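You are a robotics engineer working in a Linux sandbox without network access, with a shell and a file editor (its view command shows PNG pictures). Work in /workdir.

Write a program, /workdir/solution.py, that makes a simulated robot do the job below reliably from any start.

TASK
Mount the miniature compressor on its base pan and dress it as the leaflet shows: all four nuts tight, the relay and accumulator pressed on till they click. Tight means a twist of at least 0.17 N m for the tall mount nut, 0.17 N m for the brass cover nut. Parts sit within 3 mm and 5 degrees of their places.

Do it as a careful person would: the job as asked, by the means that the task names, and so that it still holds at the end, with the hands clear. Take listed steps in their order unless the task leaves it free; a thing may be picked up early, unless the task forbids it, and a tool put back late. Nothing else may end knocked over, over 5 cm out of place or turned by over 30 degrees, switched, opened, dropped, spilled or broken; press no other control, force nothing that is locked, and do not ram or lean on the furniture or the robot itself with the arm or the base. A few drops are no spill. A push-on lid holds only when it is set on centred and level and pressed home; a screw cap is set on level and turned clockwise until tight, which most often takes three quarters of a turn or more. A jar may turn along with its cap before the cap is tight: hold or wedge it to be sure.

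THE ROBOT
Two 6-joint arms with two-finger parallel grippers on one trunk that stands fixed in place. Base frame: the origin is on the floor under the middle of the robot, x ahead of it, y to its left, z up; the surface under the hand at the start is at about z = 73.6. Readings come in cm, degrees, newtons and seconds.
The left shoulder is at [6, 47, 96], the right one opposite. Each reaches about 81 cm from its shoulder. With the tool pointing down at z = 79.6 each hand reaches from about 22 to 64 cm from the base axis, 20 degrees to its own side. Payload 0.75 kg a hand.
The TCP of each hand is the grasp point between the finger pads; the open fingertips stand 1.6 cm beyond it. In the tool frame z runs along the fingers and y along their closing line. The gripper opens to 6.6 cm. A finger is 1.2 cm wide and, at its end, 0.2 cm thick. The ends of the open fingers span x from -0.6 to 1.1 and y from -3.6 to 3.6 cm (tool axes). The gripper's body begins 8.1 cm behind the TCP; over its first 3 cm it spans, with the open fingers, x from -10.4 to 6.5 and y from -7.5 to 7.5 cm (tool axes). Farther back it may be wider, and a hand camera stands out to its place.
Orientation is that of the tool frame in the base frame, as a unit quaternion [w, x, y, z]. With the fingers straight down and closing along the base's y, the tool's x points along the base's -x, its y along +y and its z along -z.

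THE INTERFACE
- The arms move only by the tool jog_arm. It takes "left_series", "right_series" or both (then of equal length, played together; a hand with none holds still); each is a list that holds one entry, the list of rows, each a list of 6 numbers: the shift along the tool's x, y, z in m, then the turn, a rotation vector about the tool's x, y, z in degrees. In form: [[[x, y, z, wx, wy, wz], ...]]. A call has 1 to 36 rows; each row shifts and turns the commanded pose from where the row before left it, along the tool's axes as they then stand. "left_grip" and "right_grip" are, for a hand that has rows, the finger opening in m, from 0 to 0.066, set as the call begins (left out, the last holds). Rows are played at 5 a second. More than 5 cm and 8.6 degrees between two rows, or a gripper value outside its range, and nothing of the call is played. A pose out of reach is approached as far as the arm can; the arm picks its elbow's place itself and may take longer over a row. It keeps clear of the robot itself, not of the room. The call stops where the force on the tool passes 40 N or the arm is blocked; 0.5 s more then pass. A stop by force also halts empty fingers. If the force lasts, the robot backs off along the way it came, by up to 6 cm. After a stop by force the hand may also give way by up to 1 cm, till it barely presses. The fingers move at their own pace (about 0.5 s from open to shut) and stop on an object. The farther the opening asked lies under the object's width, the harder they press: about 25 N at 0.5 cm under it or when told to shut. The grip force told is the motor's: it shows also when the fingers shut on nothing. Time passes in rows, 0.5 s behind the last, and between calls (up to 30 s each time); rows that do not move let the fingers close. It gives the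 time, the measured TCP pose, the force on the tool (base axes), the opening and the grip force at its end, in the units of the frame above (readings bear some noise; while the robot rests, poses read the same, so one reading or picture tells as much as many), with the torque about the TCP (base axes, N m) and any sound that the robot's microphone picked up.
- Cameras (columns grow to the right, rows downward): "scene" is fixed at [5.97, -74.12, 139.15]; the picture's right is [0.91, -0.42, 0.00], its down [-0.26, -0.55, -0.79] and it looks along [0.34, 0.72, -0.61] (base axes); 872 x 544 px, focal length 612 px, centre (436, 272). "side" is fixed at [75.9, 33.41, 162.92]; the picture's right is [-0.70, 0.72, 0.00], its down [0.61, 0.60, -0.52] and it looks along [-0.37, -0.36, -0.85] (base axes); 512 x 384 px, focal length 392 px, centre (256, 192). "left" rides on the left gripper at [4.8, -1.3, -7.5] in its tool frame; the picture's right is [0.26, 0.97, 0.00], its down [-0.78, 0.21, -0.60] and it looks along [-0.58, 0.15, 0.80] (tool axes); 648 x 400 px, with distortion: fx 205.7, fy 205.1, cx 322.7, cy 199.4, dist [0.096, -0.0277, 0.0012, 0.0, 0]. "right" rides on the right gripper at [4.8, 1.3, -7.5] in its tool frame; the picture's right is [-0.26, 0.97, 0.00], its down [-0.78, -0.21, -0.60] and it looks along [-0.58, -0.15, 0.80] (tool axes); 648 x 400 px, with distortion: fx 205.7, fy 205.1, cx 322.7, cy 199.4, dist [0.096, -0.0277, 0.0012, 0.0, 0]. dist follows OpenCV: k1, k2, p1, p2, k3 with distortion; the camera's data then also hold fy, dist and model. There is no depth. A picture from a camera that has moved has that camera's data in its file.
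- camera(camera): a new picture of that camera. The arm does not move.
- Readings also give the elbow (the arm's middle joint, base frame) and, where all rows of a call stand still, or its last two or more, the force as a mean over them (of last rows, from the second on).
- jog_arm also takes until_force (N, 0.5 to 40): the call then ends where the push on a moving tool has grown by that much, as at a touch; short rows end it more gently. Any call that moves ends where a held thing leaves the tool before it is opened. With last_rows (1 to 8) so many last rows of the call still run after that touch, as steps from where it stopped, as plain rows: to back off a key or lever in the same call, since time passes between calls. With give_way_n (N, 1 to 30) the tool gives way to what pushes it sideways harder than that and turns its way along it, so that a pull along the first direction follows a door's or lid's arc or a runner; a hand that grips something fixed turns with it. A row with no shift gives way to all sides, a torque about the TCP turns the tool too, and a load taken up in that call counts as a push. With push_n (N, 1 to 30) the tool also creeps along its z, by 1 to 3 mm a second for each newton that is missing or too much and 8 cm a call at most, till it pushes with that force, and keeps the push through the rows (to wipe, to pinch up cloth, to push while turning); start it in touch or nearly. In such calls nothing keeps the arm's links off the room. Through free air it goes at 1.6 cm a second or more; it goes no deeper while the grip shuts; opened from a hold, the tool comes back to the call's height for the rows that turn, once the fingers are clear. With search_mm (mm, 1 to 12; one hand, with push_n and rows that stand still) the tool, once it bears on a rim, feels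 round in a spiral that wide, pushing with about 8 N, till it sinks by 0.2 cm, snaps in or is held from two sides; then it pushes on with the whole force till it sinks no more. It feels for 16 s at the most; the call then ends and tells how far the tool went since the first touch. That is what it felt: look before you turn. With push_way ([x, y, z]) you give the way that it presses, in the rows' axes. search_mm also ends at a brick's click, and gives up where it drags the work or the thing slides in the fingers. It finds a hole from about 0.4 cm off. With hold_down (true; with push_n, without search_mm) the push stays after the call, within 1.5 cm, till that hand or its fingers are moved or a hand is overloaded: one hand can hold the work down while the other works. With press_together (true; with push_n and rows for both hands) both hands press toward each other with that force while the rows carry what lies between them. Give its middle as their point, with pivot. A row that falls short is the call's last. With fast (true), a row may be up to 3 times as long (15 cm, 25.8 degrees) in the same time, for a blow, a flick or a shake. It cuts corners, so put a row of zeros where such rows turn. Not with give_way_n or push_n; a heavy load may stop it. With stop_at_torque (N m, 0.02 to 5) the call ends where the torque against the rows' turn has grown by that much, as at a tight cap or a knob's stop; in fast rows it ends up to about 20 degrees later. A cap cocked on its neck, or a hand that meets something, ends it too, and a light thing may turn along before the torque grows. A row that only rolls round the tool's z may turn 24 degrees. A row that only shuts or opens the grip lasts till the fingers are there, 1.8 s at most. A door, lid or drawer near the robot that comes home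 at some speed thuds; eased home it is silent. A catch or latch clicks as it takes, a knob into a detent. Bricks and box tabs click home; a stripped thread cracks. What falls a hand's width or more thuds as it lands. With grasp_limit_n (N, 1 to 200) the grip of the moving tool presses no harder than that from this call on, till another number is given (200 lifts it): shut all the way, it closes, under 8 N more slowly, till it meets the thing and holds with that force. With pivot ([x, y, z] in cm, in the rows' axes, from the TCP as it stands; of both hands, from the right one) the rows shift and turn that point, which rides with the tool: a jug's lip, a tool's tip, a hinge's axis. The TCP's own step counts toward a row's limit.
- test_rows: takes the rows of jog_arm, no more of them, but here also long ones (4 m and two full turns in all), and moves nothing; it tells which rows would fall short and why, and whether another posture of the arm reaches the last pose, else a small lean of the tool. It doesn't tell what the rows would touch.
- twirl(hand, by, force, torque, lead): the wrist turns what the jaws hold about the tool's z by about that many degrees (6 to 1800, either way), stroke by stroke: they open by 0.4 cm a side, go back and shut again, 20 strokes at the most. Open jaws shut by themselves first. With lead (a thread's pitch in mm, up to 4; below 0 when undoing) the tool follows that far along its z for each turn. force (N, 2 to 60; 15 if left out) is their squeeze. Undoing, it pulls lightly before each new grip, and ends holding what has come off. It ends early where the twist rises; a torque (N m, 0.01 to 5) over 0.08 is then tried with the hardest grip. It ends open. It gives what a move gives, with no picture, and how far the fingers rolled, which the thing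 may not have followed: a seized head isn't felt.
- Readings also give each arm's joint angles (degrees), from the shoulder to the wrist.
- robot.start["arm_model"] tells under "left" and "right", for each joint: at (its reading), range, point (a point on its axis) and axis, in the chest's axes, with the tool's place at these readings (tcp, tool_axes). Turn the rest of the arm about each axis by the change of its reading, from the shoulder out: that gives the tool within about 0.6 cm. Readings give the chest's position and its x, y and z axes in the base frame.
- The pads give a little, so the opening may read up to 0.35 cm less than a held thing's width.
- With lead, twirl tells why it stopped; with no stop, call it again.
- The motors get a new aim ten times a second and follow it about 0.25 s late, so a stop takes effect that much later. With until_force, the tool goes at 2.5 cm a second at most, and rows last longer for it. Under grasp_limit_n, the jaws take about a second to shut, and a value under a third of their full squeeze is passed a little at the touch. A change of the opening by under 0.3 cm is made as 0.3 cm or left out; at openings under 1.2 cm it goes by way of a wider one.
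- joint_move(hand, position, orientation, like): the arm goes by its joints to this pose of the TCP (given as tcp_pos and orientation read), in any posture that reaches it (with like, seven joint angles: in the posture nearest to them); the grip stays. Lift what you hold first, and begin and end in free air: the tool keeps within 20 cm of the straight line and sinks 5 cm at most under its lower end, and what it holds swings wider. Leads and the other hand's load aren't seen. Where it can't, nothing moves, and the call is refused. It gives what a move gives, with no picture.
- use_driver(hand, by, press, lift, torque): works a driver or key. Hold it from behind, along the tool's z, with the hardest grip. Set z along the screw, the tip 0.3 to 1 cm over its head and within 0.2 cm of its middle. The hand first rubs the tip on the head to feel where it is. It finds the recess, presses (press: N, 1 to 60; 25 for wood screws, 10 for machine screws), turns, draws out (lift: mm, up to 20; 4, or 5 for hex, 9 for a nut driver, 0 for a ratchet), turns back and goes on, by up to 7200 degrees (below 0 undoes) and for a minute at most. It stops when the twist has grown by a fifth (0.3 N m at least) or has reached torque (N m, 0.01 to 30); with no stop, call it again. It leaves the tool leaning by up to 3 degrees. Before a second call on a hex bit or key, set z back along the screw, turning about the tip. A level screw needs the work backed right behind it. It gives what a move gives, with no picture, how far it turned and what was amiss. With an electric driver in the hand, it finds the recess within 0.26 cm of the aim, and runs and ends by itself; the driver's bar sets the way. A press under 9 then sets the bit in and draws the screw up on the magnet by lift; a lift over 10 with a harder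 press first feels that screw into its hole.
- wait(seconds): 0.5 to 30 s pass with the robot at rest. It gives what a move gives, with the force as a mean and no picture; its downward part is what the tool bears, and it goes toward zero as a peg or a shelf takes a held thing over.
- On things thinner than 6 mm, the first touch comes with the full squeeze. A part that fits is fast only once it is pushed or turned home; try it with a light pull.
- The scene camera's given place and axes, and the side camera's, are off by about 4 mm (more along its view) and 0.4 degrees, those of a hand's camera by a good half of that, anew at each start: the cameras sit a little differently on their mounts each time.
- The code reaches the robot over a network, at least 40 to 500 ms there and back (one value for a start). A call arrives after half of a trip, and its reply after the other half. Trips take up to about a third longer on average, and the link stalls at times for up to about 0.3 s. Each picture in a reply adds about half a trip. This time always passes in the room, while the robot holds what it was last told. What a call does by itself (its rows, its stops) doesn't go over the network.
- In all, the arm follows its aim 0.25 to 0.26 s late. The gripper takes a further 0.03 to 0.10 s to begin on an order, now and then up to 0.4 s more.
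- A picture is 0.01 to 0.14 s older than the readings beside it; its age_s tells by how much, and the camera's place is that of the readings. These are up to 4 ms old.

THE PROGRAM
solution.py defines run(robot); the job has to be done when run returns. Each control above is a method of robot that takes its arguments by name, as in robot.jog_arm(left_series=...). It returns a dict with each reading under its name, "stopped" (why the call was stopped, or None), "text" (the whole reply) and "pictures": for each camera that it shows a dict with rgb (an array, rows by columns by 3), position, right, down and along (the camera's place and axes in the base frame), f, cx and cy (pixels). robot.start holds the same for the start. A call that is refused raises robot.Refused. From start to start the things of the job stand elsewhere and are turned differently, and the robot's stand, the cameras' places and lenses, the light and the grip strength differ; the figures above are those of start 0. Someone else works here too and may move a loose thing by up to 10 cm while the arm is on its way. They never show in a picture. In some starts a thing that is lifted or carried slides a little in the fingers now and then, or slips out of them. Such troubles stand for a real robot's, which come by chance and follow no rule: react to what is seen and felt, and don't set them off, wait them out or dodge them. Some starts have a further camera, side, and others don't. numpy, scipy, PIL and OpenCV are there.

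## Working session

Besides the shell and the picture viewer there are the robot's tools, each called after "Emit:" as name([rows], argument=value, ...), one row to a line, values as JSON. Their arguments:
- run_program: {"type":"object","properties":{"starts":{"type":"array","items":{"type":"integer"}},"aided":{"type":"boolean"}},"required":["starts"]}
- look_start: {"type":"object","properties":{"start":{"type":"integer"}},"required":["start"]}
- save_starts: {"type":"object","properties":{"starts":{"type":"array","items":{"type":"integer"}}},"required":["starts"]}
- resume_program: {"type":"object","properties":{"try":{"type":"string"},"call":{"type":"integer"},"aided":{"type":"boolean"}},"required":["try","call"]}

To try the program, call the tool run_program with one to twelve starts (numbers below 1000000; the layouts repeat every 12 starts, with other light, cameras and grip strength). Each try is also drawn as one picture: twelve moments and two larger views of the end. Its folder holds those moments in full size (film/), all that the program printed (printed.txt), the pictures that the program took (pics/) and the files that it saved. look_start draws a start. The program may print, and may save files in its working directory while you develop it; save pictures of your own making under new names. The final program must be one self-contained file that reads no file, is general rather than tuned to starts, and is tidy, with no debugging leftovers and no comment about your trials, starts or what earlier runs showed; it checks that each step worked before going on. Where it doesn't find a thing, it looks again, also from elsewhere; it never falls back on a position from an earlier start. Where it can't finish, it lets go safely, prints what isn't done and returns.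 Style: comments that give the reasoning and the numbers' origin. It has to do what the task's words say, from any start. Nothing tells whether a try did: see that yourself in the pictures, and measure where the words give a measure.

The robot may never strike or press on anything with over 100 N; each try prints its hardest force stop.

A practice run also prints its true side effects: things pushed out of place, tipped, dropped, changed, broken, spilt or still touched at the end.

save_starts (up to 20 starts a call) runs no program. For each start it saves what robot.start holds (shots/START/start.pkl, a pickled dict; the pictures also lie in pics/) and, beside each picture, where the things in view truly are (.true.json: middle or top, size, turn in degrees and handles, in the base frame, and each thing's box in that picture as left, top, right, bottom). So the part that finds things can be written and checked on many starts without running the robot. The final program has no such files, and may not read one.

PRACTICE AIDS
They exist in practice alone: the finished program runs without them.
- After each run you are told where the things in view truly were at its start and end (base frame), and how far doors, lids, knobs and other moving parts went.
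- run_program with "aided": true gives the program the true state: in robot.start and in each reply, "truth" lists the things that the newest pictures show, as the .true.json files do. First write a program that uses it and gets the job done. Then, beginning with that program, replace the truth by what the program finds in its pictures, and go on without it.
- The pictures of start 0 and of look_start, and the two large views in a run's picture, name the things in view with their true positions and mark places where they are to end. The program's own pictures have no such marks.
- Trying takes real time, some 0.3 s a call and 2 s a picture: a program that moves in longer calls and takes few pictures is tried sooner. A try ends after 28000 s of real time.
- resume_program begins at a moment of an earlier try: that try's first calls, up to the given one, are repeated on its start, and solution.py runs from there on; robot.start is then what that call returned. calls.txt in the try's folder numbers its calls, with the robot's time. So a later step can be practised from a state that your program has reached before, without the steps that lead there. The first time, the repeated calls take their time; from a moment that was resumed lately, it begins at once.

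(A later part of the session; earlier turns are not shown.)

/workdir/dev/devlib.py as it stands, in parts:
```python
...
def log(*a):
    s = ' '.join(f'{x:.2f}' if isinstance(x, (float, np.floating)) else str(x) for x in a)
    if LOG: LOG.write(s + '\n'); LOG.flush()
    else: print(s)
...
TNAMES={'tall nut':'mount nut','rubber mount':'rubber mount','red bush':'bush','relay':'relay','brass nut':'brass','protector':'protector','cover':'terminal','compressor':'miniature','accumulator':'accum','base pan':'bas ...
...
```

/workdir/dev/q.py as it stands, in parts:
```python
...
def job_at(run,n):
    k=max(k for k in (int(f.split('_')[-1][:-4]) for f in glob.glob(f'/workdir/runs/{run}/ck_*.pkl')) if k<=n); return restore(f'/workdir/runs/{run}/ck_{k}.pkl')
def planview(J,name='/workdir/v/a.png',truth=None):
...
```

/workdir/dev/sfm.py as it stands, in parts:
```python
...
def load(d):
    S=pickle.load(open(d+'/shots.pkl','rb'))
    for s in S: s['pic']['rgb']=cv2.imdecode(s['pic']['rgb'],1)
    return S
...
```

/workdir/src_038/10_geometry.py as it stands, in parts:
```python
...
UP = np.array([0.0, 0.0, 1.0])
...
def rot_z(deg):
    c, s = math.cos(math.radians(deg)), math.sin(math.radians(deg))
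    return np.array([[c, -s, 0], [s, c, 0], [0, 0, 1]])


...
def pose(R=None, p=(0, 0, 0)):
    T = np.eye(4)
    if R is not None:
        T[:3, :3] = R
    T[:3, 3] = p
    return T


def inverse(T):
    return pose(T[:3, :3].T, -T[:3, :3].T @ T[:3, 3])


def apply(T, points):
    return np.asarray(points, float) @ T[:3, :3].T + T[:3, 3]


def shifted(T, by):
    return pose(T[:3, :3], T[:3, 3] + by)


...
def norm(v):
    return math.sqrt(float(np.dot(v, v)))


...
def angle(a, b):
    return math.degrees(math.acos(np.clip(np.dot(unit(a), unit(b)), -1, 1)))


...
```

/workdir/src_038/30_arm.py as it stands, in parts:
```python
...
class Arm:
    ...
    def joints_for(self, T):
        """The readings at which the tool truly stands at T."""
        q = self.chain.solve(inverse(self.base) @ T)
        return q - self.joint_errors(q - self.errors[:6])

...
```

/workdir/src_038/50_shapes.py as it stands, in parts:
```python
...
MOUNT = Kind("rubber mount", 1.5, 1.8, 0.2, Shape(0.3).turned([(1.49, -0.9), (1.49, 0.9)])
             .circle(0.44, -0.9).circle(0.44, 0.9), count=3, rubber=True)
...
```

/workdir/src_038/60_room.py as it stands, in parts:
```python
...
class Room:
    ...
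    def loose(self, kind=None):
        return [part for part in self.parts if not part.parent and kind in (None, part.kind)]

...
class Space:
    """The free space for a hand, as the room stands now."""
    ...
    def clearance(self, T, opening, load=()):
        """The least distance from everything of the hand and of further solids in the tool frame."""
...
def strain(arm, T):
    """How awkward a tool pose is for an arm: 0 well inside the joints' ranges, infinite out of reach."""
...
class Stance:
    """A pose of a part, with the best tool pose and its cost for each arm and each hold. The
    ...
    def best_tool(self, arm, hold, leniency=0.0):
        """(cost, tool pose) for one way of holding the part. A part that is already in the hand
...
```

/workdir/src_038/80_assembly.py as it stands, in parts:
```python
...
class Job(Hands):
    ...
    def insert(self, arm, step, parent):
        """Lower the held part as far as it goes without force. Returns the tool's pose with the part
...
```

```bash
cd /workdir && grep -E "^(LEG|NO LEG|DRAW|PAN|TROUBLE|MOUNTED|INSPECT|DOUBTED|LACKING|kit board|base pan|  slid|CHECK)" runs/038_start61/log.txt | cut -c1-210; echo; grep -E "^(LEG|NO LEG|DRAW|PAN|TROUBLE|MOUNTED|INSPECT|DOUBTED|LACKING|kit board|base pan|  slid|CHECK|leaflet)" runs/038_start68/log.txt | cut -c1-210
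```

```text
kit board [56.86 -1.83 74.9 ] 10.65 0.46
base pan [60.39  0.33 74.87] 10.62 0.46
LACKING []
CHECKPOINT 1 64 cpu 33.21
DRAW right [-9.35 -1.    2.05] [-10.66  -7.58   0.07] [-8.07 -3.47 -0.  ] 3.21 ['accumulator', 'brass nut']
LEG accumulator [44.91 -7.34 76.71] right [ 0.87  0.   -0.5 ] stop [ 68.87 -33.16  76.32] [-0.56 -0.83  0.  ] cpu 35.82
INSPECT accumulator [44.92 -7.37 76.69] [ 0.01 -0.03 -0.02] 89.39 0.49 93.23 snap1  TRUE [44.8, -7.0, 77.0] y0 t90
LEG accumulator [44.92 -7.37 76.69] right [ 0.87  0.   -0.5 ] stop [ 68.87 -33.16  76.32] [-0.56 -0.83  0.  ] cpu 38.90
LEG accumulator [44.92 -7.37 76.69] right [ 0.87  0.   -0.5 ] stop [ 68.87 -33.16  76.32] [-0.56 -0.83  0.  ] cpu 41.17
LEG brass nut [ 41.87 -15.93  74.84] right [ 0.  0. -1.] stop [ 49.79 -29.11  75.69] [ 0.01 -0.    1.  ] cpu 42.21
INSPECT brass nut [ 41.86 -15.96  74.93] [-0.   -0.03  0.09] 3.68 0.55 59.29 snap4  TRUE [41.8, -15.6, 75.3] y-165 t0
LEG brass nut [ 41.86 -15.96  74.93] right [ 0.  0. -1.] stop [ 49.79 -29.11  75.69] [ 0.01 -0.    1.  ] cpu 43.41
LEG brass nut [ 41.86 -15.96  74.93] right [ 0.  0. -1.] stop [ 49.79 -29.11  75.69] [ 0.01 -0.    1.  ] cpu 44.02
DOUBTED ['compressor']
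INSPECT compressor [ 58.33 -23.68  74.93] [-0.02 -0.   -0.  ] 0.65 0.60 212.47 snap9  TRUE [58.3, -23.3, 80.9] y-69 t0
PAN [-7.88 -3.67 -0.02] [-0.04  0.1   0.5 ] 1.24
CHECKPOINT 2 217 cpu 52.52
INSPECT rubber mount [57.54 16.01 75.9 ] [-0.14 -0.12 -0.01] 0.58 0.70 98.15 snap10  TRUE [57.3, 16.4, 76.3] y96 t0
LEG rubber mount [57.54 16.01 75.9 ] left [-0.5   0.   -0.87] stop [50.97 -2.94 77.04] [ 0.01 -0.    1.  ] cpu 53.93
INSPECT rubber mount [51.1  -2.89 77.06] [ 0.09  0.09 -0.08] 0.64 0.80 96.47 snap13  TRUE [50.9, -2.5, 77.5] y22 t0
LEG rubber mount [51.1  -2.89 77.06] right [-0.34  0.   -0.94] goal [56.19 -7.17 76.96] [ 0.01 -0.    1.  ] cpu 55.00
MOUNTED rubber mount [56.25 -7.15 77.04] TRUE [56.1, -6.8, 77.5] y26 t0
CHECKPOINT 3 291 cpu 55.53
INSPECT rubber mount [63.86 17.93 75.89] [-0.14 -0.11 -0.  ] 0.40 0.70 101.67 snap21  TRUE [63.7, 18.4, 76.3] y-166 t0
LEG rubber mount [63.86 17.93 75.89] left [-0.34  0.   -0.94] goal [44.45 -3.11 77.15] [ 0.01 -0.    1.  ] cpu 56.50
MOUNTED rubber mount [44.43 -3.1  77.16] TRUE [44.4, -2.8, 77.5] y148 t0
CHECKPOINT 4 347 cpu 57.00
INSPECT rubber mount [56.87 24.76 75.92] [-0.2  -0.12  0.02] 0.18 0.72 101.66 snap29  TRUE [56.7, 25.2, 76.3] y-173 t0
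LEG rubber mount [56.87 24.76 75.92] left [ 0.5   0.   -0.87] stop [50.97 -2.94 77.04] [ 0.01 -0.    1.  ] cpu 58.47
INSPECT rubber mount [50.99 -3.03 77.09] [0.11 0.05 0.08] 0.45 0.80 97.01 snap32  TRUE [50.8, -2.6, 77.5] y-162 t0
LEG rubber mount [50.99 -3.03 77.09] right [-0.34  0.   -0.94] goal [ 46.8  -15.34  77.09] [ 0.01 -0.    1.  ] cpu 59.55
MOUNTED rubber mount [ 46.85 -15.34  77.11] TRUE [46.7, -14.9, 77.5] y169 t0
CHECKPOINT 5 435 cpu 60.13
INSPECT compressor [ 58.31 -23.68  74.93] [-0.02 -0.   -0.  ] 0.69 0.59 202.45 snap40  TRUE [58.3, -23.3, 80.9] y-69 t0
LEG compressor [ 58.31 -23.68  74.93] right [ 0.5   0.   -0.87] goal [49.2  -8.53 78.11] [ 0.01 -0.    1.  ] cpu 72.06
TROUBLE the compressor stands too far out to be lifted 
INSPECT compressor [ 58.32 -23.68  74.93] [ 0.01  0.   -0.  ] 0.65 0.60 208.29 snap41  TRUE [58.3, -23.3, 80.9] y-69 t0
LEG compressor [ 58.32 -23.68  74.93] right [ 0.5   0.   -0.87] goal [49.2  -8.53 78.11] [ 0.01 -0.    1.  ] cpu 86.12
TROUBLE the compressor stands too far out to be lifted 
INSPECT compressor [ 58.32 -23.68  74.94] [-0.   -0.    0.01] 0.70 0.61 215.07 snap42  TRUE [58.3, -23.3, 80.9] y-69 t0
LEG compressor [ 58.32 -23.68  74.94] right [ 0.5   0.   -0.87] goal [49.2  -8.53 78.11] [ 0.01 -0.    1.  ] cpu 99.92
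TROUBLE the compressor stands too far out to be lifted 
INSPECT compressor [ 58.31 -23.7   74.93] [-0.01 -0.02 -0.01] 0.68 0.60 212.44 snap43  TRUE [58.3, -23.3, 80.9] y-69 t0
LEG compressor [ 58.31 -23.7   74.93] right [ 0.5   0.   -0.87] goal [49.2  -8.53 78.11] [ 0.01 -0.    1.  ] cpu 113.63
TROUBLE the compressor stands too far out to be lifted 
INSPECT compressor [ 58.34 -23.69  74.92] [ 0.03  0.01 -0.  ] 0.61 0.61 213.38 snap44  TRUE [58.3, -23.3, 80.9] y-69 t0
LEG compressor [ 58.34 -23.69  74.92] right [ 0.5   0.   -0.87] goal [49.2  -8.53 78.11] [ 0.01 -0.    1.  ] cpu 127.24
TROUBLE the compressor stands too far out to be lifted 
INSPECT compressor [ 58.31 -23.68  74.94] [-0.02  0.01  0.02] 0.67 0.60 212.26 snap45  TRUE [58.3, -23.3, 80.9] y-69 t0
LEG compressor [ 58.31 -23.68  74.94] right [ 0.5   0.   -0.87] goal [49.2  -8.53 78.11] [ 0.01 -0.    1.  ] cpu 141.35
TROUBLE the compressor stands too far out to be lifted 

kit board [56.36 -5.59 75.41] -7.33 0.50
base pan [60.42 -4.65 75.37] -7.51 0.45
leaflet 159 160 187 [-0.86 -0.09  0.5 ] [ 15.66 -19.73  -2.34] [37.8  28.34 27.49]
LACKING ['rubber mount', 'brass nut', 'tall nut']
INSPECT tall nut [73.23 19.54 76.74] [ 0.11  0.01 -0.07] 0.53 0.60 53.85 snap1  TRUE [73.1, 19.9, 76.9] y-174 t0
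INSPECT brass nut [ 39.36 -10.48  75.85] [ 0.03  0.   -0.02] 90.15 0.41 27.01 snap2  TRUE [39.3, -10.3, 75.9] y86 t90
INSPECT rubber mount [ 63.56 -31.66  77.11] [-0.03 -0.09 -0.19] 97.58 0.21 -5.35 snap3  TRUE [51.8, 20.2, 76.5] y-113 t0
INSPECT rubber mount [76.45 28.5  75.91] [-0.13 -0.01 -0.05] 23.29 0.67 78.02 snap4  TRUE [76.2, 28.9, 76.1] y42 t23
CHECKPOINT 1 99 cpu 51.98
DRAW right [-9.35 -3.    2.05] [-8.54 -4.39  0.06] [-4.14 -3.6  -0.  ] 2.28 ['accumulator', 'brass nut']
LEG accumulator [45.84 -2.83 77.24] right [ 0.98  0.   -0.17] stop [ 47.54 -27.14  77.06] [-0.79 -0.61  0.  ] cpu 54.93
INSPECT accumulator [45.89 -2.84 77.14] [ 0.06 -0.01 -0.09] 89.45 0.58 101.89 snap5  TRUE [45.8, -2.6, 77.2] y64 t90
LEG accumulator [45.89 -2.84 77.14] right [ 0.98  0.   -0.17] stop [ 47.54 -27.14  77.06] [-0.79 -0.61  0.  ] cpu 57.61
LEG accumulator [45.89 -2.84 77.14] right [ 0.98  0.   -0.17] stop [ 47.54 -27.14  77.06] [-0.79 -0.61  0.  ] cpu 59.64
LEG brass nut [ 39.36 -10.48  75.85] right [ 0.64  0.   -0.77] stop [ 44.71 -37.36  76.27] [0. 0. 1.] cpu 60.56
INSPECT brass nut [ 39.36 -10.48  75.85] [ 0. -0.  0.] 90.75 0.47 41.62 snap8  TRUE [39.3, -10.3, 75.9] y86 t90
LEG brass nut [ 39.36 -10.48  75.85] right [ 0.64  0.   -0.77] stop [ 44.71 -37.36  76.27] [0. 0. 1.] cpu 62.28
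LEG brass nut [ 39.36 -10.48  75.85] right [ 0.64  0.   -0.77] stop [ 44.71 -37.36  76.27] [0. 0. 1.] cpu 62.92
base pan [55.29 -7.62 75.41] -8.48 0.47
DOUBTED ['accumulator', 'rubber mount']
INSPECT accumulator [ 47.02 -26.52  77.2 ] [-0.02  0.03  0.01] 89.76 0.59 106.51 snap13  TRUE [47.1, -26.3, 77.3] y128 t90
INSPECT rubber mount [76.47 28.48 75.88] [ 0.01 -0.02 -0.03] 22.73 0.65 72.93 snap14  TRUE [76.2, 28.9, 76.1] y42 t22
PAN [-0.8  -2.15 -0.01] [-0.   -0.03 -1.15] -2.31
DRAW right [-9.35  3.    2.05] [-5.52 -2.16  0.03] [-5.58 -3.3   0.  ] 9.11 []
base pan [50.04 -9.48 75.51] -7.52 0.50
DOUBTED ['rubber mount']
INSPECT rubber mount [76.43 28.49 75.88] [-0.04  0.   -0.  ] 22.15 0.68 80.48 snap17  TRUE [76.2, 28.8, 76.1] y43 t22
PAN [-5.76 -4.67  0.07] [ 0.02 -0.02 -0.19] 2.92
CHECKPOINT 2 366 cpu 91.16
INSPECT rubber mount [51.88 19.91 76.42] [-0.14 -0.04  0.02] 0.50 0.79 116.54 snap18  TRUE [51.7, 20.2, 76.5] y-113 t0
LEG rubber mount [51.88 19.91 76.42] left [-0.77  0.   -0.64] stop [ 46.67 -10.39  77.54] [0. 0. 1.] cpu 92.83
INSPECT rubber mount [ 46.71 -10.54  77.65] [-0.1   0.06  0.01] 0.55 0.80 98.38 snap21  TRUE [46.7, -10.4, 77.7] y-175 t0
LEG rubber mount [ 46.71 -10.54  77.65] right [-0.34  0.   -0.94] goal [ 56.   -11.78  77.59] [0. 0. 1.] cpu 94.19
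MOUNTED rubber mount [ 56.04 -11.75  77.62] TRUE [56.0, -11.5, 77.7] y-157 t0
CHECKPOINT 3 446 cpu 94.83
INSPECT rubber mount [46.96 27.2  76.41] [-0.15 -0.05  0.02] 0.25 0.82 129.00 snap29  TRUE [46.8, 27.4, 76.5] y-89 t0
LEG rubber mount [46.96 27.2  76.41] left [-0.34  0.   -0.94] goal [46.14 -4.16 77.64] [0. 0. 1.] cpu 96.07
MOUNTED rubber mount [46.11 -4.17 77.62] TRUE [46.1, -4.0, 77.7] y152 t0
CHECKPOINT 4 507 cpu 96.76
INSPECT rubber mount [76.43 28.48 75.89] [ 0.   -0.01  0.01] 21.99 0.68 91.68 snap37  TRUE [76.2, 28.8, 76.1] y43 t22
NO LEG rubber mount [76.43 28.48 75.89]
TROUBLE the fingers cannot get at the rubber mount 
INSPECT rubber mount [76.44 28.48 75.87] [ 0.01  0.01 -0.02] 21.91 0.67 90.58 snap38  TRUE [76.2, 28.8, 76.1] y43 t22
NO LEG rubber mount [76.44 28.48 75.87]
TROUBLE the fingers cannot get at the rubber mount 
INSPECT rubber mount [76.4  28.48 75.89] [-0.03 -0.    0.02] 21.92 0.69 95.33 snap39  TRUE [76.2, 28.8, 76.1] y43 t22
NO LEG rubber mount [76.4  28.48 75.89]
TROUBLE the fingers cannot get at the rubber mount 
INSPECT rubber mount [76.41 28.49 75.87] [ 0.01  0.01 -0.02] 21.98 0.69 94.27 snap40  TRUE [76.2, 28.8, 76.1] y43 t22
NO LEG rubber mount [76.41 28.49 75.87]
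TROUBLE the fingers cannot get at the rubber mount 
INSPECT rubber mount [76.41 28.48 75.9 ] [-0.   -0.01  0.03] 21.81 0.64 83.73 snap41  TRUE [76.2, 28.8, 76.1] y43 t22
NO LEG rubber mount [76.41 28.48 75.9 ]
TROUBLE the fingers cannot get at the rubber mount 
INSPECT rubber mount [76.41 28.49 75.9 ] [-0.    0.01 -0.  ] 21.94 0.68 92.37 snap42  TRUE [76.2, 28.8, 76.1] y43 t22
NO LEG rubber mount [76.41 28.49 75.9 ]
TROUBLE the fingers cannot get at the rubber mount 
```

```bash
cd /workdir && cat > dev/tmpb.py <<'E'
import sys; sys.path.insert(0,'/workdir/dev')
from q import *
J=job_at('038_start61',435); planview(J,'/workdir/v/a.png')
K=job_at('038_start68',507); planview(K,'/workdir/v/b.png')
cv2.imwrite('/workdir/v/a.png',np.vstack([cv2.imread('/workdir/v/a.png')[:420],cv2.imread('/workdir/v/b.png')[:420]]))
p=K.room.loose(MOUNT)[0]; print(p.at,apply(inverse(K.room.board.T),p.at),p.axis,norm((p.at-K.arms[0].chain.shoulder)[:2]), K.arms[0].errors)
E
cd dev; python3 tmpb.py; grep -n "found compressor" ../runs/038_start61/log.txt; ../lg 038_start61 | sed -n '/^# 15[0-9] /,/^# 185 /p' | cut -c1-170 | head -70
```

```text
[76.43 28.49 75.88] [15.56 36.35  0.55] [ 0.38 -0.03  0.93] 72.82108310672994 [ 0.34  0.17 -0.1  -0.08 -0.93  1.32  0.04  0.    0.03  0.02 -0.01  0.03 -0.02 -0.01  0.01 -0.13  0.08  0.07 -0.31 -0.19 -0.35]
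# 150 j l 11 {'left_grip': 0.066} 326.70 [29.27, 42.72, 98.64] F [0.5, -0.1, 0.8] w 6.60 0.00 
# 152 j l 13 {'left_grip': 0.066} 330.00 [51.82, 46.55, 101.97] F [-4.1, 0.0, -0.5] w 6.60 0.10 
# 154 j l 12 {'left_grip': 0.066} 333.10 [35.05, 33.34, 104.53] F [3.2, -2.0, 0.3] w 6.60 0.00 
# 156 j l 17 {'left_grip': 0.066} 337.20 [42.61, 31.5, 98.35] F [0.2, 0.6, 1.2] w 6.60 0.00 
# 158 j l 16 {'left_grip': 0.066} 341.10 [36.36, 28.37, 98.5] F [3.4, -1.0, 0.2] w 6.60 0.10 
# 160 j l 17 {'left_grip': 0.066} 345.20 [39.37, 20.84, 103.24] F [-3.6, 4.9, -1.9] w 6.60 0.00 
# 162 j l 14 {'left_grip': 0.066} 348.70 [38.61, 6.79, 98.64] F [5.2, -3.6, 0.9] w 6.60 0.00 
# 164 j l 16 {'left_grip': 0.066} 352.60 [34.64, 10.74, 105.15] F [-3.8, 5.9, -3.1] w 6.60 0.10 
# 166 j l 10 {'left_grip': 0.066} 355.30 [39.27, 13.78, 97.8] F [3.4, -4.5, -0.3] w 6.60 0.00 
# 168 j l 15 {'left_grip': 0.066} 359.00 [39.77, 23.61, 100.55] F [4.7, -1.9, -0.1] w 6.60 0.10 
# 170 j l 13 {'left_grip': 0.066} 362.30 [41.11, 9.74, 103.74] F [2.6, -3.4, -0.9] w 6.60 0.10 
# 172 j l 15 {'left_grip': 0.066} 366.00 [39.84, 20.94, 97.49] F [2.5, -4.8, -0.8] w 6.60 0.20 
# 174 j l 15 {'left_grip': 0.066} 369.70 [36.21, 24.53, 101.23] F [2.6, -1.7, 0.7] w 6.60 0.00 
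# 176 j l 27 {'left_grip': 0.066} 375.90 [27.72, 41.32, 98.83] F [-3.4, 0.7, -1.2] w 6.60 0.00 
# 178 j l 21 380.80 [33.48, 51.8, 109.37] F [1.4, 0.8, -1.1] w 6.60 0.10 
# 179 j r 11 {'right_grip': 0.066} 383.60 [43.77, -47.83, 102.28] F [0.1, -0.6, 2.7] w 6.60 0.10 
# 181 j r 11 {'right_grip': 0.066} 386.50 [29.42, -42.86, 98.78] F [1.4, -0.5, 1.1] w 6.60 0.10 
# 183 j r 13 {'right_grip': 0.066} 389.80 [51.9, -46.65, 101.91] F [-3.8, -0.3, -1.0] w 6.60 0.10 
# 185 j r 13 {'right_grip': 0.066} 393.10 [35.15, -33.45, 104.46] F [4.1, 1.5, 1.7] w 6.60 0.20 
```

View /workdir/v/a.png

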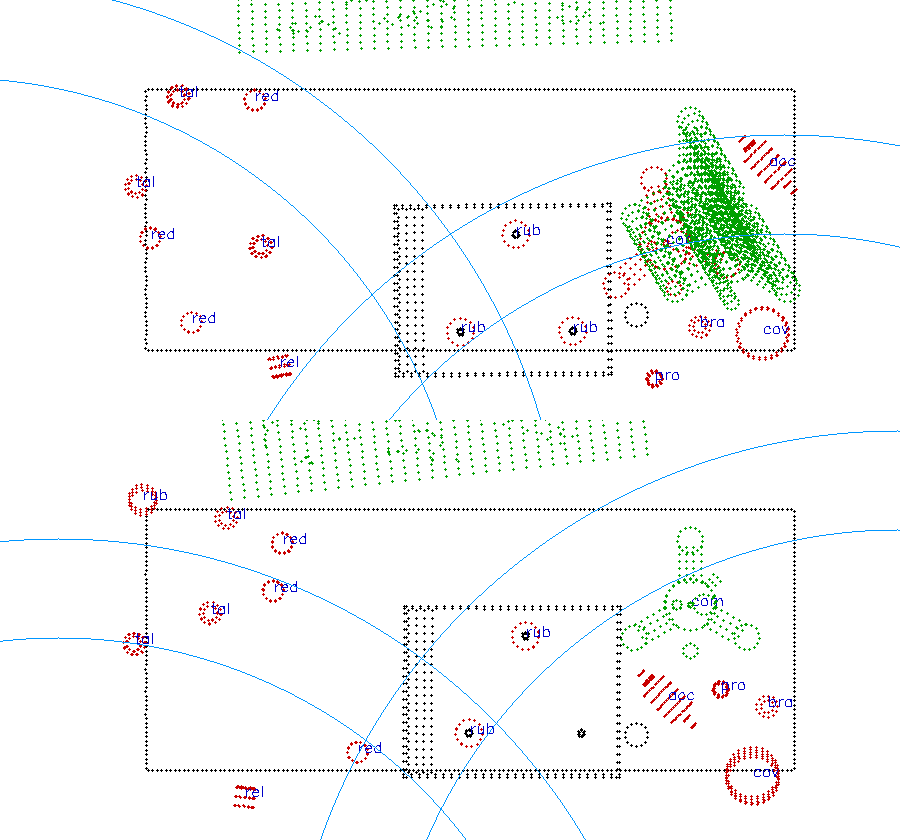

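```bash
cd /workdir && cat > dev/tmpb.py <<'E'
import sys; sys.path.insert(0,'/workdir/dev')
from q import *
K=job_at('038_start68',507); R=K.room
p=R.loose(MOUNT)[0]; a=K.arms[0]; sp=Space(R,[p]); st=Stance(MOUNT,p.T,sp,K.arms)
for h in MOUNT.holds:
    for tool in st.T@np.array(MOUNT.spins)@inverse(h):
        if strain(a,tool)<math.inf and abs(tool[2,1])<.45:
            print(round(angle(tool[:3,2],-UP)),a.joints_for(tool),round(strain(a,shifted(tool,2*UP+0.8*tool[:3,2]*[1,1,0])),1),round(strain(a,shifted(tool,0.8*tool[:3,2]*[1,1,0])),1),round(sp.clearance(tool,4.4),2),st.best_tool(a,h)[0])
import json
for f in sorted(glob.glob('/workdir/shots/*/pics/*scene.true.json'))[:12]:
    T=json.load(open(f)); T=T if isinstance(T,list) else T['things']
    b=[t for t in T if 'board' in t['name']]
    if not b: continue
    b=b[0]; B=pose(rot_z(b['yaw']+90),b['centre'])
    print([(t['name'][:12],apply(inverse(B),t['centre']).round(),t['size']) for t in T if not any(n in t['name'] for n in [*TNAMES.values(),'board'])])
E
cd dev; python3 tmpb.py; ../lg 038_start61 | sed -n '/^# 6[5-9] /,/^# 148 /p' | cut -c1-130 | grep -v "^    lower" | head -120
```

```text
69 [ 12.26  66.62  62.18 156.47  19.79  24.23] inf 3.7 -10.43 inf
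69 [  12.24   66.45   62.01  156.03   19.5  -155.32] inf inf -5.37 inf
68 [  18.15   66.97   60.72 -138.33   20.72  -35.83] 2.9 inf -6.96 inf
68 [  18.12   66.81   60.56 -137.77   20.46  143.56] 3.1 3.3 -2.63 inf
49 [ 12.02  66.27  48.75  26.88  19.39 153.25] 1.9 2.1 -5.04 inf
48 [  17.23   66.86   46.98  -27.66   22.12 -146.34] 1.5 inf -2.12 inf
48 [ 17.13  67.51  44.62 -25.6   23.59  31.41] 1.2 inf 0.54 inf
49 [ 12.02  66.87  46.48  24.81  20.89 -24.55] 1.3 inf -2.06 inf
68 [  18.13   66.88   60.62 -138.     20.57  143.82] 3.1 inf -2.72 inf
68 [  18.14   66.9    60.65 -138.1    20.61  -36.08] 2.9 inf -6.87 inf
69 [  12.25   66.52   62.08  156.22   19.62 -155.51] inf inf -5.46 inf
69 [ 12.25  66.55  62.11 156.29  19.67  24.42] inf inf -10.33 inf
69 [ 12.29  66.98  62.5  157.31  20.41  23.35] inf inf -10.89 inf
69 [  12.22   66.11   61.66  155.08   18.87 -154.33] inf inf -4.92 inf
68 [  18.2    67.32   61.05 -139.44   21.26  -34.61] 2.9 inf -7.43 inf
68 [  18.08   66.48   60.19 -136.53   19.93  142.22] inf 3.3 -2.16 inf
[]
[]
[]
[]
[]
[]
[]
[]
[]
# 65 j r 20 157.50 [43.73, -13.17, 84.12] F [0.1, -0.1, 1.4] w 6.60 0.10 
# 67 j r 13 160.80 [46.29, -10.33, 86.0] F [-6.7, -5.8, 0.5] w 6.60 0.00 
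# 69 j r 27 166.90 [43.17, -3.85, 86.04] F [-2.8, -3.0, 0.4] w 6.60 0.00 
# 71 j r 15 170.60 [40.78, -6.67, 85.53] F [3.8, 5.0, -1.9] w 6.60 0.00 
INSPECT accumulator [44.92 -7.37 76.69] [ 0.01 -0.03 -0.02] 89.39 0.49 93.23 snap1 TRUE [44.8, -7.0, 77.0] y0 t90
LEG accumulator [44.92 -7.37 76.69] right [ 0.87 0. -0.5 ] stop [ 68.87 -33.16 76.32] [-0.56 -0.83 0. ] cpu 38.90
LEG accumulator [44.92 -7.37 76.69] right [ 0.87 0. -0.5 ] stop [ 68.87 -33.16 76.32] [-0.56 -0.83 0. ] cpu 41.17
# 73 j r 4 {'right_grip': 0.046} 177.60 [40.77, -6.66, 85.6] F [2.8, 2.6, -2.4] w 4.60 0.00 
# 74 j r 26 183.40 [42.76, -6.98, 81.93] F [-0.7, -2.1, 0.8] w 4.60 0.10 
 refit accumulator [-0.03 0.03 -0.01] [ 0. 0.01 -0.25] 0.60 158 snap2
# 76 j r 5 185.10 [43.12, -6.89, 80.24] F [-2.5, -3.2, 2.2] w 4.60 0.00 
# 77 j r 1 185.90 [43.33, -6.98, 80.14] F [-2.6, -4.3, 2.0] w 4.60 0.00 
# 78 j r 6 187.70 [44.07, -7.12, 78.23] F [-3.0, -3.6, 2.0] w 4.60 0.00 
 take miss [ 0.02 -0.01 0.03]
# 79 j r 4 {'grasp_limit_n': 200, 'right_grip': 0.0} 189.30 [44.16, -7.01, 78.3] F [-2.4, -4.0, 1.0] w 3.08 32.90 
# 80 j r 6 191.10 [44.14, -7.0, 80.14] F [2.0, 2.1, -4.2] w 3.08 32.40 
 refit accumulator [0.04 0.01 0.02] [-0.07 0.6 -0.11] 0.59 139 snap3
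 hold False [44.97 -7.22 78.54] 89.53 TRUE [44.8, -6.9, 78.9] y-97 t90
# 82 j r 33 198.60 [68.35, -33.44, 79.97] F [-0.6, 0.1, -0.3] w 3.06 32.20 
# 83 j r 5 200.10 [68.58, -33.45, 78.81] F [-8.4, -0.7, 1.0] w 3.06 32.30 
# 84 j r 3 201.30 [68.59, -33.46, 78.55] F [2.4, 0.5, 1.0] w 3.06 32.30 
 lower 0.23 [ 0.11 -0.09 0.37] [2.4 0.5 1. ]
# 85 j r 3 202.50 [68.6, -33.5, 78.49] F [-5.8, -0.7, 5.6] w 3.06 32.60 
 lower -0.17 [ 0.12 -0.12 0.31] [-5.8 -0.7 5.6]
 set down 0.31
# 86 j r 4 203.90 [68.59, -33.5, 78.49] F [1.6, 1.4, -0.3] w 3.06 32.00 
# 87 j r 4 {'right_grip': 0.046} 205.50 [68.56, -33.51, 78.44] F [7.0, 0.9, -1.1] w 4.66 0.10 
# 88 j r 9 207.90 [67.56, -34.82, 82.09] F [10.0, 1.2, -1.6] w 4.66 0.00 
LEG brass nut [ 41.87 -15.93 74.84] right [ 0. 0. -1.] stop [ 49.79 -29.11 75.69] [ 0.01 -0. 1. ] cpu 42.21
# 89 j r 24 214.20 [43.03, -17.53, 79.42] F [1.7, 1.0, 1.6] w 4.66 0.00 
# 90 j r 4 {'right_grip': 0.066} 215.80 [43.1, -17.53, 79.38] F [-0.4, 1.1, 1.0] w 6.56 0.10 
# 92 j r 15 219.60 [43.81, -14.45, 79.27] F [-3.3, -2.8, 0.8] w 6.56 0.00 
# 94 j r 28 225.90 [39.65, -16.63, 79.31] F [5.0, 5.2, -1.9] w 6.56 0.00 
# 96 j r 16 229.80 [40.51, -13.65, 79.21] F [-2.1, -2.2, 1.0] w 6.56 0.10 
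INSPECT brass nut [ 41.86 -15.96 74.93] [-0. -0.03 0.09] 3.68 0.55 59.29 snap4 TRUE [41.8, -15.6, 75.3] y-165 t0
LEG brass nut [ 41.86 -15.96 74.93] right [ 0. 0. -1.] stop [ 49.79 -29.11 75.69] [ 0.01 -0. 1. ] cpu 43.41
LEG brass nut [ 41.86 -15.96 74.93] right [ 0. 0. -1.] stop [ 49.79 -29.11 75.69] [ 0.01 -0. 1. ] cpu 44.02
# 98 j r 4 {'right_grip': 0.038} 233.20 [40.51, -13.65, 79.21] F [-2.7, -3.0, 1.5] w 3.76 0.00 
# 99 j r 22 238.20 [41.62, -15.61, 80.83] F [2.2, 2.7, -2.5] w 3.76 0.00 
 refit brass nut [ 0.03 -0.05 -0. ] [-0. 0.02 0. ] 0.51 64 snap5
# 101 j r 5 239.90 [41.75, -15.54, 79.05] F [1.7, 0.2, 1.5] w 3.76 0.00 
# 102 j r 7 241.90 [41.79, -15.61, 76.84] F [-0.1, 0.8, 1.6] w 3.76 0.00 
 take miss [-0. 0.06 0. ]
# 103 j r 4 {'grasp_limit_n': 200, 'right_grip': 0.0} 243.50 [41.81, -15.64, 76.79] F [-3.3, -1.8, 3.2] w 2.27 32.50 
# 104 j r 6 245.30 [41.61, -15.81, 78.62] F [-0.3, 0.2, -4.4] w 2.27 33.40 
 refit brass nut [-0.08 -0.01 0.06] [-0.02 3.8 0. ] 0.64 51 snap6
 hold False [ 41.74 -16.18 76.72] 1.09 TRUE [41.6, -15.8, 77.1] y-165 t1
# 106 j r 15 249.00 [49.8, -28.92, 79.66] F [0.9, 0.4, 1.2] w 2.27 33.00 
# 107 j r 5 250.60 [49.61, -28.95, 78.17] F [-1.8, -1.0, 1.3] w 2.27 32.40 
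# 108 j r 3 251.80 [49.8, -28.76, 77.81] F [-4.3, -1.9, 0.9] w 2.27 32.80 
 lower 0.19 [ 0.05 -0.01 0.22] [-4.3 -1.9 0.9]
# 109 j r 3 253.00 [49.86, -28.75, 77.61] F [-5.1, -2.1, 5.3] w 2.27 33.10 
 lower -0.21 [0.11 0. 0.02] [-5.1 -2.1 5.3]
# 110 j r 3 254.20 [49.89, -28.75, 77.6] F [-4.8, -2.7, 11.3] w 2.27 33.20 
 lower -0.61 [0.14 0. 0.01] [-4.8 -2.7 11.3]
 set down 0.01
# 111 j r 4 255.50 [49.82, -28.77, 77.63] F [-3.5, -0.8, -0.7] w 2.27 32.80 
# 112 j r 4 {'right_grip': 0.038} 257.10 [49.92, -28.75, 77.62] F [2.2, 0.4, -0.4] w 3.87 0.00 
# 113 j r 9 259.50 [49.95, -28.72, 81.83] F [0.5, 0.1, -3.0] w 3.87 0.00 
# 114 j r 9 262.10 [54.9, -6.75, 85.86] F [-5.1, -5.0, -0.2] w 3.87 0.10 
# 115 j r 4 {'right_grip': 0.066} 264.10 [54.89, -6.7, 85.85] F [-1.1, -1.4, 0.7] w 6.58 0.00 
# 117 j r 10 266.80 [53.09, -3.95, 86.04] F [1.6, 0.8, 0.6] w 6.58 0.00 
# 119 j r 8 269.10 [57.22, -6.93, 89.36] F [-7.5, -5.7, -0.7] w 6.58 0.00 
# 121 j r 22 274.20 [57.88, -7.58, 86.49] F [-2.1, -2.7, 1.5] w 6.58 0.00 
 refit pan [0.07 0.01 0.01] [-0.12 -0.03 0.06] 0.63 816 snap7
# 123 j r 4 {'right_grip': 0.024} 276.10 [57.89, -7.59, 86.49] F [-2.1, -0.9, 1.3] w 2.44 0.10 
# 124 j r 24 281.60 [51.8, -4.38, 83.59] F [-4.4, -2.0, 2.2] w 2.44 0.00 
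# 125 j r 5 283.20 [51.74, -3.86, 81.41] F [-6.7, -4.8, 1.8] w 2.44 0.00 
# 126 j r 8 285.40 [51.66, -2.76, 78.99] F [-5.9, -3.9, 0.9] w 2.44 0.00 
# 127 j r 3 286.60 [51.5, -2.9, 78.55] F [-1.0, -0.6, 0.7] w 2.44 0.00 
# 128 j r 3 287.80 [51.44, -2.87, 78.73] F [-7.2, -4.6, 1.6] w 2.44 0.10 
 take miss [-0.06 -0.04 0.02]
# 129 j r 4 {'grasp_limit_n': 200, 'right_grip': 0.0} 289.30 [51.48, -2.84, 78.75] F [-7.7, -5.5, 1.6] w 0.29 32.70 
# 130 j r 5 290.90 [51.49, -2.84, 78.74] F [0.1, -1.2, 4.3] w 0.29 32.70 
 drawn [-0.01 -0.01 0.03] [ 0.1 -1.2 4.3] 0.29
# 131 j r 5 292.50 [51.49, -2.84, 78.74] F [6.5, 3.2, 1.7] w 0.29 33.00 
 drawn [-0.01 -0.01 0.03] [6.5 3.2 1.7] 0.29
# 132 j r 5 294.10 [51.48, -2.85, 78.74] F [9.9, 9.6, -1.3] w 0.29 33.10 
 drawn [-0.02 -0.02 0.03] [ 9.9 9.6 -1.3] 0.29
# 133 j r 5 295.70 [50.83, -3.58, 78.75] F [16.5, 12.6, -5.4] w 0.29 32.90 
 drawn [-0.67 -0.76 0.06] [16.5 12.6 -5.4] 0.29
# 134 j r 5 297.30 [49.62, -4.69, 78.76] F [16.1, 12.3, -5.7] w 0.29 33.00 
 drawn [-1.9 -1.89 0.08] [16.1 12.3 -5.7] 0.29
# 135 j r 5 298.80 [48.44, -5.6, 78.77] F [16.0, 9.9, -6.7] w 0.29 32.80 
 drawn [-3.1 -2.81 0.1 ] [16. 9.9 -6.7] 0.29
# 136 j r 5 300.40 [47.24, -6.4, 78.79] F [15.1, 8.6, -6.1] w 0.29 33.00 
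 drawn [-4.31 -3.62 0.13] [15.1 8.6 -6.1] 0.29
# 137 j r 5 302.00 [46.08, -7.05, 78.8] F [15.9, 10.9, -5.6] w 0.29 32.50 
 drawn [-5.49 -4.27 0.16] [15.9 10.9 -5.6] 0.29
# 138 j r 5 303.70 [44.7, -7.76, 78.8] F [14.5, 8.6, -3.5] w 0.29 33.10 
 drawn [-6.88 -4.99 0.18] [14.5 8.6 -3.5] 0.29
# 139 j r 5 305.30 [43.66, -8.36, 78.78] F [15.9, 11.5, 0.4] w 0.29 32.80 
 drawn [-7.93 -5.6 0.17] [15.9 11.5 0.4] 0.29
# 140 j r 5 306.90 [42.26, -9.28, 78.8] F [16.8, 12.1, 0.1] w 0.29 32.90 
 drawn [-9.35 -6.53 0.2 ] [16.8 12.1 0.1] 0.29
# 141 j r 5 308.40 [41.13, -10.02, 78.77] F [15.7, 11.4, -0.2] w 0.29 32.80 
 drawn [-10.49 -7.27 0.18] [15.7 11.4 -0.2] 0.29
# 142 j r 5 310.00 [41.01, -10.08, 78.78] F [14.3, 11.4, 0.1] w 0.29 33.50 
 drawn [-10.6 -7.34 0.19] [14.3 11.4 0.1] 0.29
# 143 j r 4 311.40 [41.02, -10.08, 78.78] F [0.0, 1.2, -1.5] w 0.29 32.50 
# 144 joint_move r 0 312.20 [41.02, -10.07, 78.78] F [-3.0, -2.1, -0.2] w 0.29 32.80 
# 145 j r 4 {'right_grip': 0.024} 313.80 [41.06, -10.03, 78.88] F [-3.0, -1.6, 1.2] w 2.38 0.10 
# 146 j r 12 316.80 [41.3, -12.01, 84.27] F [3.9, 2.6, -2.9] w 2.38 0.10 
# 147 j r 18 321.00 [33.54, -51.88, 109.44] F [4.3, -0.9, 1.7] w 2.38 0.10 
# 148 j l 11 {'left_grip': 0.066} 323.80 [43.66, 48.01, 102.18] F [0.5, 0.3, 2.4] w 6.60 0.10 
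```

Emit:
save_starts(starts=[1000,1001,1002,1003,1004,1005,1006,1007,1008,1009,1010,1011,1012,1013,1014,1015,1016,1017,1018,1019])

```text
shots/1000: start.pkl, pics/000_scene.true.json, pics/000_right.true.json, pics/000_left.true.json, pics/000_side.true.json
shots/1001: start.pkl, pics/000_scene.true.json, pics/000_right.true.json, pics/000_left.true.json, pics/000_side.true.json
shots/1002: start.pkl, pics/000_scene.true.json, pics/000_right.true.json, pics/000_left.true.json, pics/000_side.true.json
shots/1003: start.pkl, pics/000_scene.true.json, pics/000_right.true.json, pics/000_left.true.json, pics/000_side.true.json
shots/1004: start.pkl, pics/000_scene.true.json, pics/000_right.true.json, pics/000_left.true.json, pics/000_side.true.json
shots/1005: start.pkl, pics/000_scene.true.json, pics/000_right.true.json, pics/000_left.true.json, pics/000_side.true.json
shots/1006: start.pkl, pics/000_scene.true.json, pics/000_right.true.json, pics/000_left.true.json, pics/000_side.true.json
shots/1007: start.pkl, pics/000_scene.true.json, pics/000_right.true.json, pics/000_left.true.json, pics/000_side.true.json
shots/1008: start.pkl, pics/000_scene.true.json, pics/000_right.true.json, pics/000_left.true.json, pics/000_side.true.json
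shots/1009: start.pkl, pics/000_scene.true.json, pics/000_right.true.json, pics/000_left.true.json, pics/000_side.true.json
shots/1010: start.pkl, pics/000_scene.true.json, pics/000_right.true.json, pics/000_left.true.json, pics/000_side.true.json
shots/1011: start.pkl, pics/000_scene.true.json, pics/000_right.true.json, pics/000_left.true.json, pics/000_side.true.json
shots/1012: start.pkl, pics/000_scene.true.json, pics/000_right.true.json, pics/000_left.true.json, pics/000_side.true.json
shots/1013: start.pkl, pics/000_scene.true.json, pics/000_right.true.json, pics/000_left.true.json, pics/000_side.true.json
shots/1014: start.pkl, pics/000_scene.true.json, pics/000_right.true.json, pics/000_left.true.json, pics/000_side.true.json
shots/1015: start.pkl, pics/000_scene.true.json, pics/000_right.true.json, pics/000_left.true.json, pics/000_side.true.json
shots/1016: start.pkl, pics/000_scene.true.json, pics/000_right.true.json, pics/000_left.true.json, pics/000_side.true.json
shots/1017: start.pkl, pics/000_scene.true.json, pics/000_right.true.json, pics/000_left.true.json, pics/000_side.true.json
shots/1018: start.pkl, pics/000_scene.true.json, pics/000_right.true.json, pics/000_left.true.json, pics/000_side.true.json
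shots/1019: start.pkl, pics/000_scene.true.json, pics/000_right.true.json, pics/000_left.true.json, pics/000_side.true.json
```

```bash
cd /workdir; ls shots | tr '\n' ' '; ls shots/1000 shots/1000/pics; cat dev/lay.py | head -30; python3 - <<'E'
import json,pickle
T=json.load(open('/workdir/shots/1000/pics/000_scene.true.json'))
for t in (T if isinstance(T,list) else T['things']): print(t)
S=pickle.load(open('/workdir/shots/1000/start.pkl','rb')); print(S['arm_model']['left'])
E
```

```text
0 1 10 1000 1001 1002 1003 1004 1005 1006 1007 1008 1009 1010 1011 1012 1013 1014 1015 1016 1017 1018 1019 11 12 13 14 15 16 17 18 19 2 3 4 5 6 7 8 9 shots/1000:
pics
start.pkl

shots/1000/pics:
000_left.json
000_left.png
000_left.true.json
000_right.json
000_right.png
000_right.true.json
000_scene.json
000_scene.png
000_scene.true.json
000_side.json
000_side.png
000_side.true.json
import json,glob
exec(open('../src/10_geometry.py').read())
from plot import grid
def things(s):
    seen={}
    for f in sorted(glob.glob(f'../shots/{s}/pics/*.true.json')):
        for t in json.load(open(f))['things']: seen[(t['name'],tuple(t['centre'][:2]))]=t
    return seen
if __name__=='__main__':
  ims=[]
  for L in range(12):
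    S=things(L)
    if L<8: S={**things(L+12),**S}
    S=list(S.values())
    b=[t for t in S if 'board' in t['name']]; p=[t for t in S if 'base pan' in t['name']]
    if b: B=pose(rot_z(b[0]['yaw']+90),b[0]['centre'])
    else: B=pose(rot_z(p[0]['yaw']+90),p[0]['centre'])@pose(None,[-4.06,-1.5,0])
    studs=np.array([[-1+7.2*math.cos(a),-1.5+7.2*math.sin(a),0] for a in np.radians([0,120,-120])])
    out=[]
    for h in HANDS:
        sh=np.array([6,-47*MIRROR[h]])
        for x in (-5,-8):
            for y in np.arange(0,30,0.5):
                yy=1.5-MIRROR[h]*y
                if np.linalg.norm(apply(B,studs+[x,yy,0])[:,:2]-sh,axis=1).max()<58.5: break
            out.append((h[0],x,float(yy)))
    print(L,B[:2,3].round(1),round(heading(B[:3,0])),out)
    k=5; im=np.full((300,520,3),255,np.uint8); Bi=inverse(B)
    def px(p): return (int(260-p[1]*k),int(130-p[0]*k))
    cv2.rectangle(im,px((14.5,36)),px((-14.5,-36)),(100,150,190),1); cv2.rectangle(im,px((13.56,13.5)),px((-5.44,-10.5)),(90,90,90),1)
{'name': 'miniature compressor', 'centre': [46.7, -39.8, 80.4], 'size': [15.2, 14.6, 11.6], 'yaw': -103.0, 'tilt': 0, 'foot_top_z': [74.6, 86.3], 'handles': [[45.4, -39.5, 80.1]], 'box': [426, 181, 498, 255]}
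{'name': 'black rubber mount', 'centre': [35.5, 2.9, 75.2], 'size': [3.0, 3.0, 1.8], 'yaw': 4.0, 'tilt': 26, 'foot_top_z': [73.5, 76.8], 'box': [497, 363, 519, 386]}
{'name': 'red rubber bush', 'centre': [38.8, 11.8, 75.4], 'size': [2.3, 2.3, 1.6], 'yaw': 148.0, 'tilt': 0, 'foot_top_z': [74.6, 76.2], 'box': [476, 403, 492, 422]}
{'name': 'black rubber mount', 'centre': [58.1, 2.1, 75.5], 'size': [3.0, 3.0, 1.8], 'yaw': -6.0, 'tilt': 0, 'foot_top_z': [74.6, 76.4], 'box': [358, 349, 377, 370]}
{'name': 'red rubber bush', 'centre': [44.4, 21.7, 75.4], 'size': [2.3, 2.3, 1.6], 'yaw': -146.0, 'tilt': 0, 'foot_top_z': [74.6, 76.2], 'box': [430, 451, 447, 471]}
{'name': 'black rubber mount', 'centre': [58.3, 18.2, 75.5], 'size': [3.0, 3.0, 1.8], 'yaw': -54.0, 'tilt': 0, 'foot_top_z': [74.6, 76.4], 'box': [334, 422, 356, 446]}
{'name': 'red rubber bush', 'centre': [62.4, 6.8, 75.4], 'size': [2.3, 2.3, 1.6], 'yaw': -81.0, 'tilt': 0, 'foot_top_z': [74.6, 76.2], 'box': [327, 370, 343, 387]}
{'name': 'overload protector', 'centre': [33.0, -34.7, 75.6], 'size': [1.7, 1.7, 2.0], 'yaw': -167.0, 'tilt': 0, 'foot_top_z': [74.6, 76.6], 'box': [522, 238, 532, 250]}
{'name': 'round terminal cover', 'centre': [25.2, -37.5, 75.8], 'size': [5.8, 5.8, 3.0], 'yaw': -169.0, 'tilt': 12, 'foot_top_z': [73.5, 78.0], 'box': [551, 224, 583, 253]}
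{'name': 'tall mount nut', 'centre': [51.1, 10.4, 75.9], 'size': [2.5, 2.5, 2.6], 'yaw': -115.0, 'tilt': 0, 'foot_top_z': [74.6, 77.2], 'box': [394, 386, 411, 408]}
{'name': 'tall mount nut', 'centre': [64.4, 17.6, 75.9], 'size': [2.5, 2.5, 2.6], 'yaw': -81.0, 'tilt': 0, 'foot_top_z': [74.6, 77.2], 'box': [294, 414, 313, 437]}
{'name': 'tall mount nut', 'centre': [39.2, -4.5, 75.9], 'size': [2.5, 2.5, 2.6], 'yaw': 156.0, 'tilt': 0, 'foot_top_z': [74.6, 77.2], 'box': [479, 328, 495, 348]}
{'name': 'suction accumulator', 'centre': [28.5, -22.9, 75.8], 'size': [3.2, 3.2, 8.2], 'yaw': 165.0, 'tilt': 75, 'foot_top_z': [73.1, 78.4], 'box': [529, 267, 573, 291]}
{'name': 'blue start relay', 'centre': [42.6, 16.9, 75.7], 'size': [2.1, 2.1, 2.1], 'yaw': -129.0, 'tilt': 0, 'foot_top_z': [74.6, 76.7], 'box': [448, 425, 463, 446]}
{'name': 'brass cover nut', 'centre': [37.2, -36.1, 75.4], 'size': [2.4, 2.4, 1.6], 'yaw': 166.0, 'tilt': 0, 'foot_top_z': [74.6, 76.2], 'box': [500, 234, 512, 245]}
{'name': 'beige kit board', 'centre': [47.2, -14.8, 74.9], 'size': [72.0, 29.0, 2.3], 'yaw': -103.0, 'tilt': 0, 'foot_top_z': [73.7, 76.0], 'box': [272, 199, 567, 482]}
{'at': [-32.63, 4.57, 0.01, 104.48, -0.05, 72.68, -32.48], 'range': [[-175.0, 175.0], [-104.0, 70.0], [0.0, 0.0], [2.0, 178.0], [-175.0, 175.0], [-105.0, 126.0], [-175.0, 175.0]], 'point': [[6.0, 47.0, -4.81], [6.0, 47.0, 0.0], [6.0, 47.0, 0.0], [13.01, 51.49, 29.43], [28.94, 61.68, 22.9], [36.9, 66.78, 19.64], [36.62, 66.62, 9.17]], 'axis': [[0.0, 0.0, -1.0], [-0.5392, 0.8422, 0.0], [0.0, 0.0, 0.0], [-0.5392, 0.8422, 0.0], [-0.796, -0.5096, 0.3265], [-0.5389, 0.8423, 0.0008], [0.0259, 0.0156, 0.9995]], 'slides': [False, False, False, False, False, False, False], 'tcp': [36.39, 66.47, -0.33], 'tool_axes': [[-0.9997, -0.0029, 0.0252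], [-0.0033, 0.9999, -0.0155], [-0.0251, -0.0156, -0.9996]]}
```

```bash
cd /workdir && ls runs/038_start61 | head -30; python3 - <<'E'
import glob,re,json,collections
D=collections.defaultdict(list)
for f in sorted(glob.glob('runs/03[2-58]_start*/log.txt')):
    s=int(f.split('start')[1].split('/')[0])
    l=[l for l in open(f) if l.startswith('kit board')]
    if l: D[s%12].append((s,re.sub(' +',' ',l[0][10:-6])))
for s in range(1000,1020):
    T=[t for f in glob.glob(f'shots/{s}/pics/*.true.json') for t in json.load(open(f))['things']]
    b=[t for t in T if 'board' in t['name']]+[t for t in T if 'base pan' in t['name']]
    D[s%12].append((s,b[0]['name'][:3],b[0]['centre'],b[0]['yaw']+90) if b else s)
for k in sorted(D): print(k,*D[k])
E
```

```text
calls.txt
ck_217.pkl
ck_291.pkl
ck_347.pkl
ck_435.pkl
ck_64.pkl
close
film
film.png
log.txt
pics
printed.txt
snap
solution.py
0 (24, '[44.46 -4.06 75.43] 2.10') (36, '[44.42 -4.13 75.62] 2.06') (48, '[44.33 -4.09 74.59] 2.07') (60, '[44.39 -4.13 75.91] 2.05') (1008, 'bas', [49.0, -2.6, 77.2], 2.0)
1 (25, '[56.91 -1.9 73.65] 10.59') (37, '[56.9 -1.78 75.29] 10.64') (49, '[56.91 -1.86 75.06] 10.62') (61, '[56.86 -1.83 74.9 ] 10.65') (1009, 'bas', [60.3, 0.8, 76.8], 11.0)
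2 (26, '[54.57 -7.97 74.59] 6.98') (38, '[54.46 -7.95 74.44] 6.98') (50, '[54.46 -7.93 74.5 ] 6.98') (62, '[54.48 -7.98 74.86] 6.99') (1010, 'bei', [54.1, -8.1, 74.7], 7.0)
3 (27, '[52.59 -8.3 74.12] 6.80') (39, '[52.6 -8.32 73.85] 6.78') (51, '[52.64 -8.31 75.06] 6.76') (63, '[52.63 -8.34 75.3 ] 6.79') (1011, 'bei', [52.7, -8.3, 76.0], 6.0)
4 (28, '[ 47.26 -14.89 74.57] -13.43') (40, '[ 47.35 -15.05 75.6 ] -13.42') (52, '[ 47.25 -14.97 75.41] -13.37') (64, '[ 47.27 -14.98 74.43] -13.44') (1000, 'bei', [47.2, -14.8, 74.9], -13.0) (1012, 'bei', [47.2, -14.8, 75.2], -13.0)
5 (29, '[55.13 -1.49 76.17] 10.74') (41, '[55.05 -1.54 74.71] 10.70') (53, '[55.08 -1.47 75.5 ] 10.79') (65, '[55.12 -1.36 74.71] 10.83') (1001, 'bas', [58.0, 1.1, 78.1], 11.0) (1013, 'bei', [54.4, -1.2, 75.2], 11.0)
6 (30, '[ 45.97 -11.09 74.24] -4.48') (42, '[ 46.06 -11.2 74.59] -4.61') (54, '[ 46.03 -11.13 74.95] -4.52') (66, '[ 45.98 -11.12 74.62] -4.53') (1002, 'bei', [45.9, -10.9, 74.3], -4.0) (1014, 'bas', [50.0, -9.7, 77.5], -4.0)
7 (31, '[ 46.43 -14.64 75.6 ] -14.56') (43, '[ 46.38 -14.75 74.17] -14.70') (55, '[ 46.38 -14.64 75.6 ] -14.58') (67, '[ 46.38 -14.6 75.31] -14.63') (1003, 'bei', [46.0, -14.2, 74.4], -14.0) (1015, 'bei', [46.1, -14.2, 75.1], -14.0)
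8 (32, '[46.4 -4.26 74.31] -7.33') (44, '[46.48 -4.33 74.72] -7.34') (56, '[46.45 -4.34 73.96] -7.37') (68, '[56.36 -5.59 75.41] -7.33') (1004, 'bei', [46.3, -4.1, 74.6], -7.0) (1016, 'bei', [46.3, -4.1, 75.2], -7.0)
9 (33, '[43.12 2.27 74.74] 8.26') (45, '[43.13 2.23 74. ] 8.17') (57, '[43.1 2.19 75.64] 8.13') (69, '[43.21 2.29 75.24] 8.24') (1005, 'bei', [43.2, 2.3, 75.1], 8.0) (1017, 'bei', [43.2, 2.3, 75.9], 8.0)
10 (34, '[45.84 -6.49 75.12] -12.08') (46, '[51.84 -2.53 74.27] -12.09') (58, '[45.83 -6.48 74.66] -12.11') (70, '[45.84 -6.46 75.12] -12.09') (1006, 'bei', [46.6, -6.4, 75.5], -12.0) (1018, 'bei', [46.6, -6.4, 75.5], -12.0)
11 (35, '[60.37 0.27 74.19] 14.01') (47, '[60.35 0.33 75.75] 14.03') (59, '[60.32 0.27 75.29] 13.95') (71, '[60.29 0.32 74.5 ] 13.97') (1007, 'bei', [59.8, -0.1, 76.0], 14.0) 1019
```

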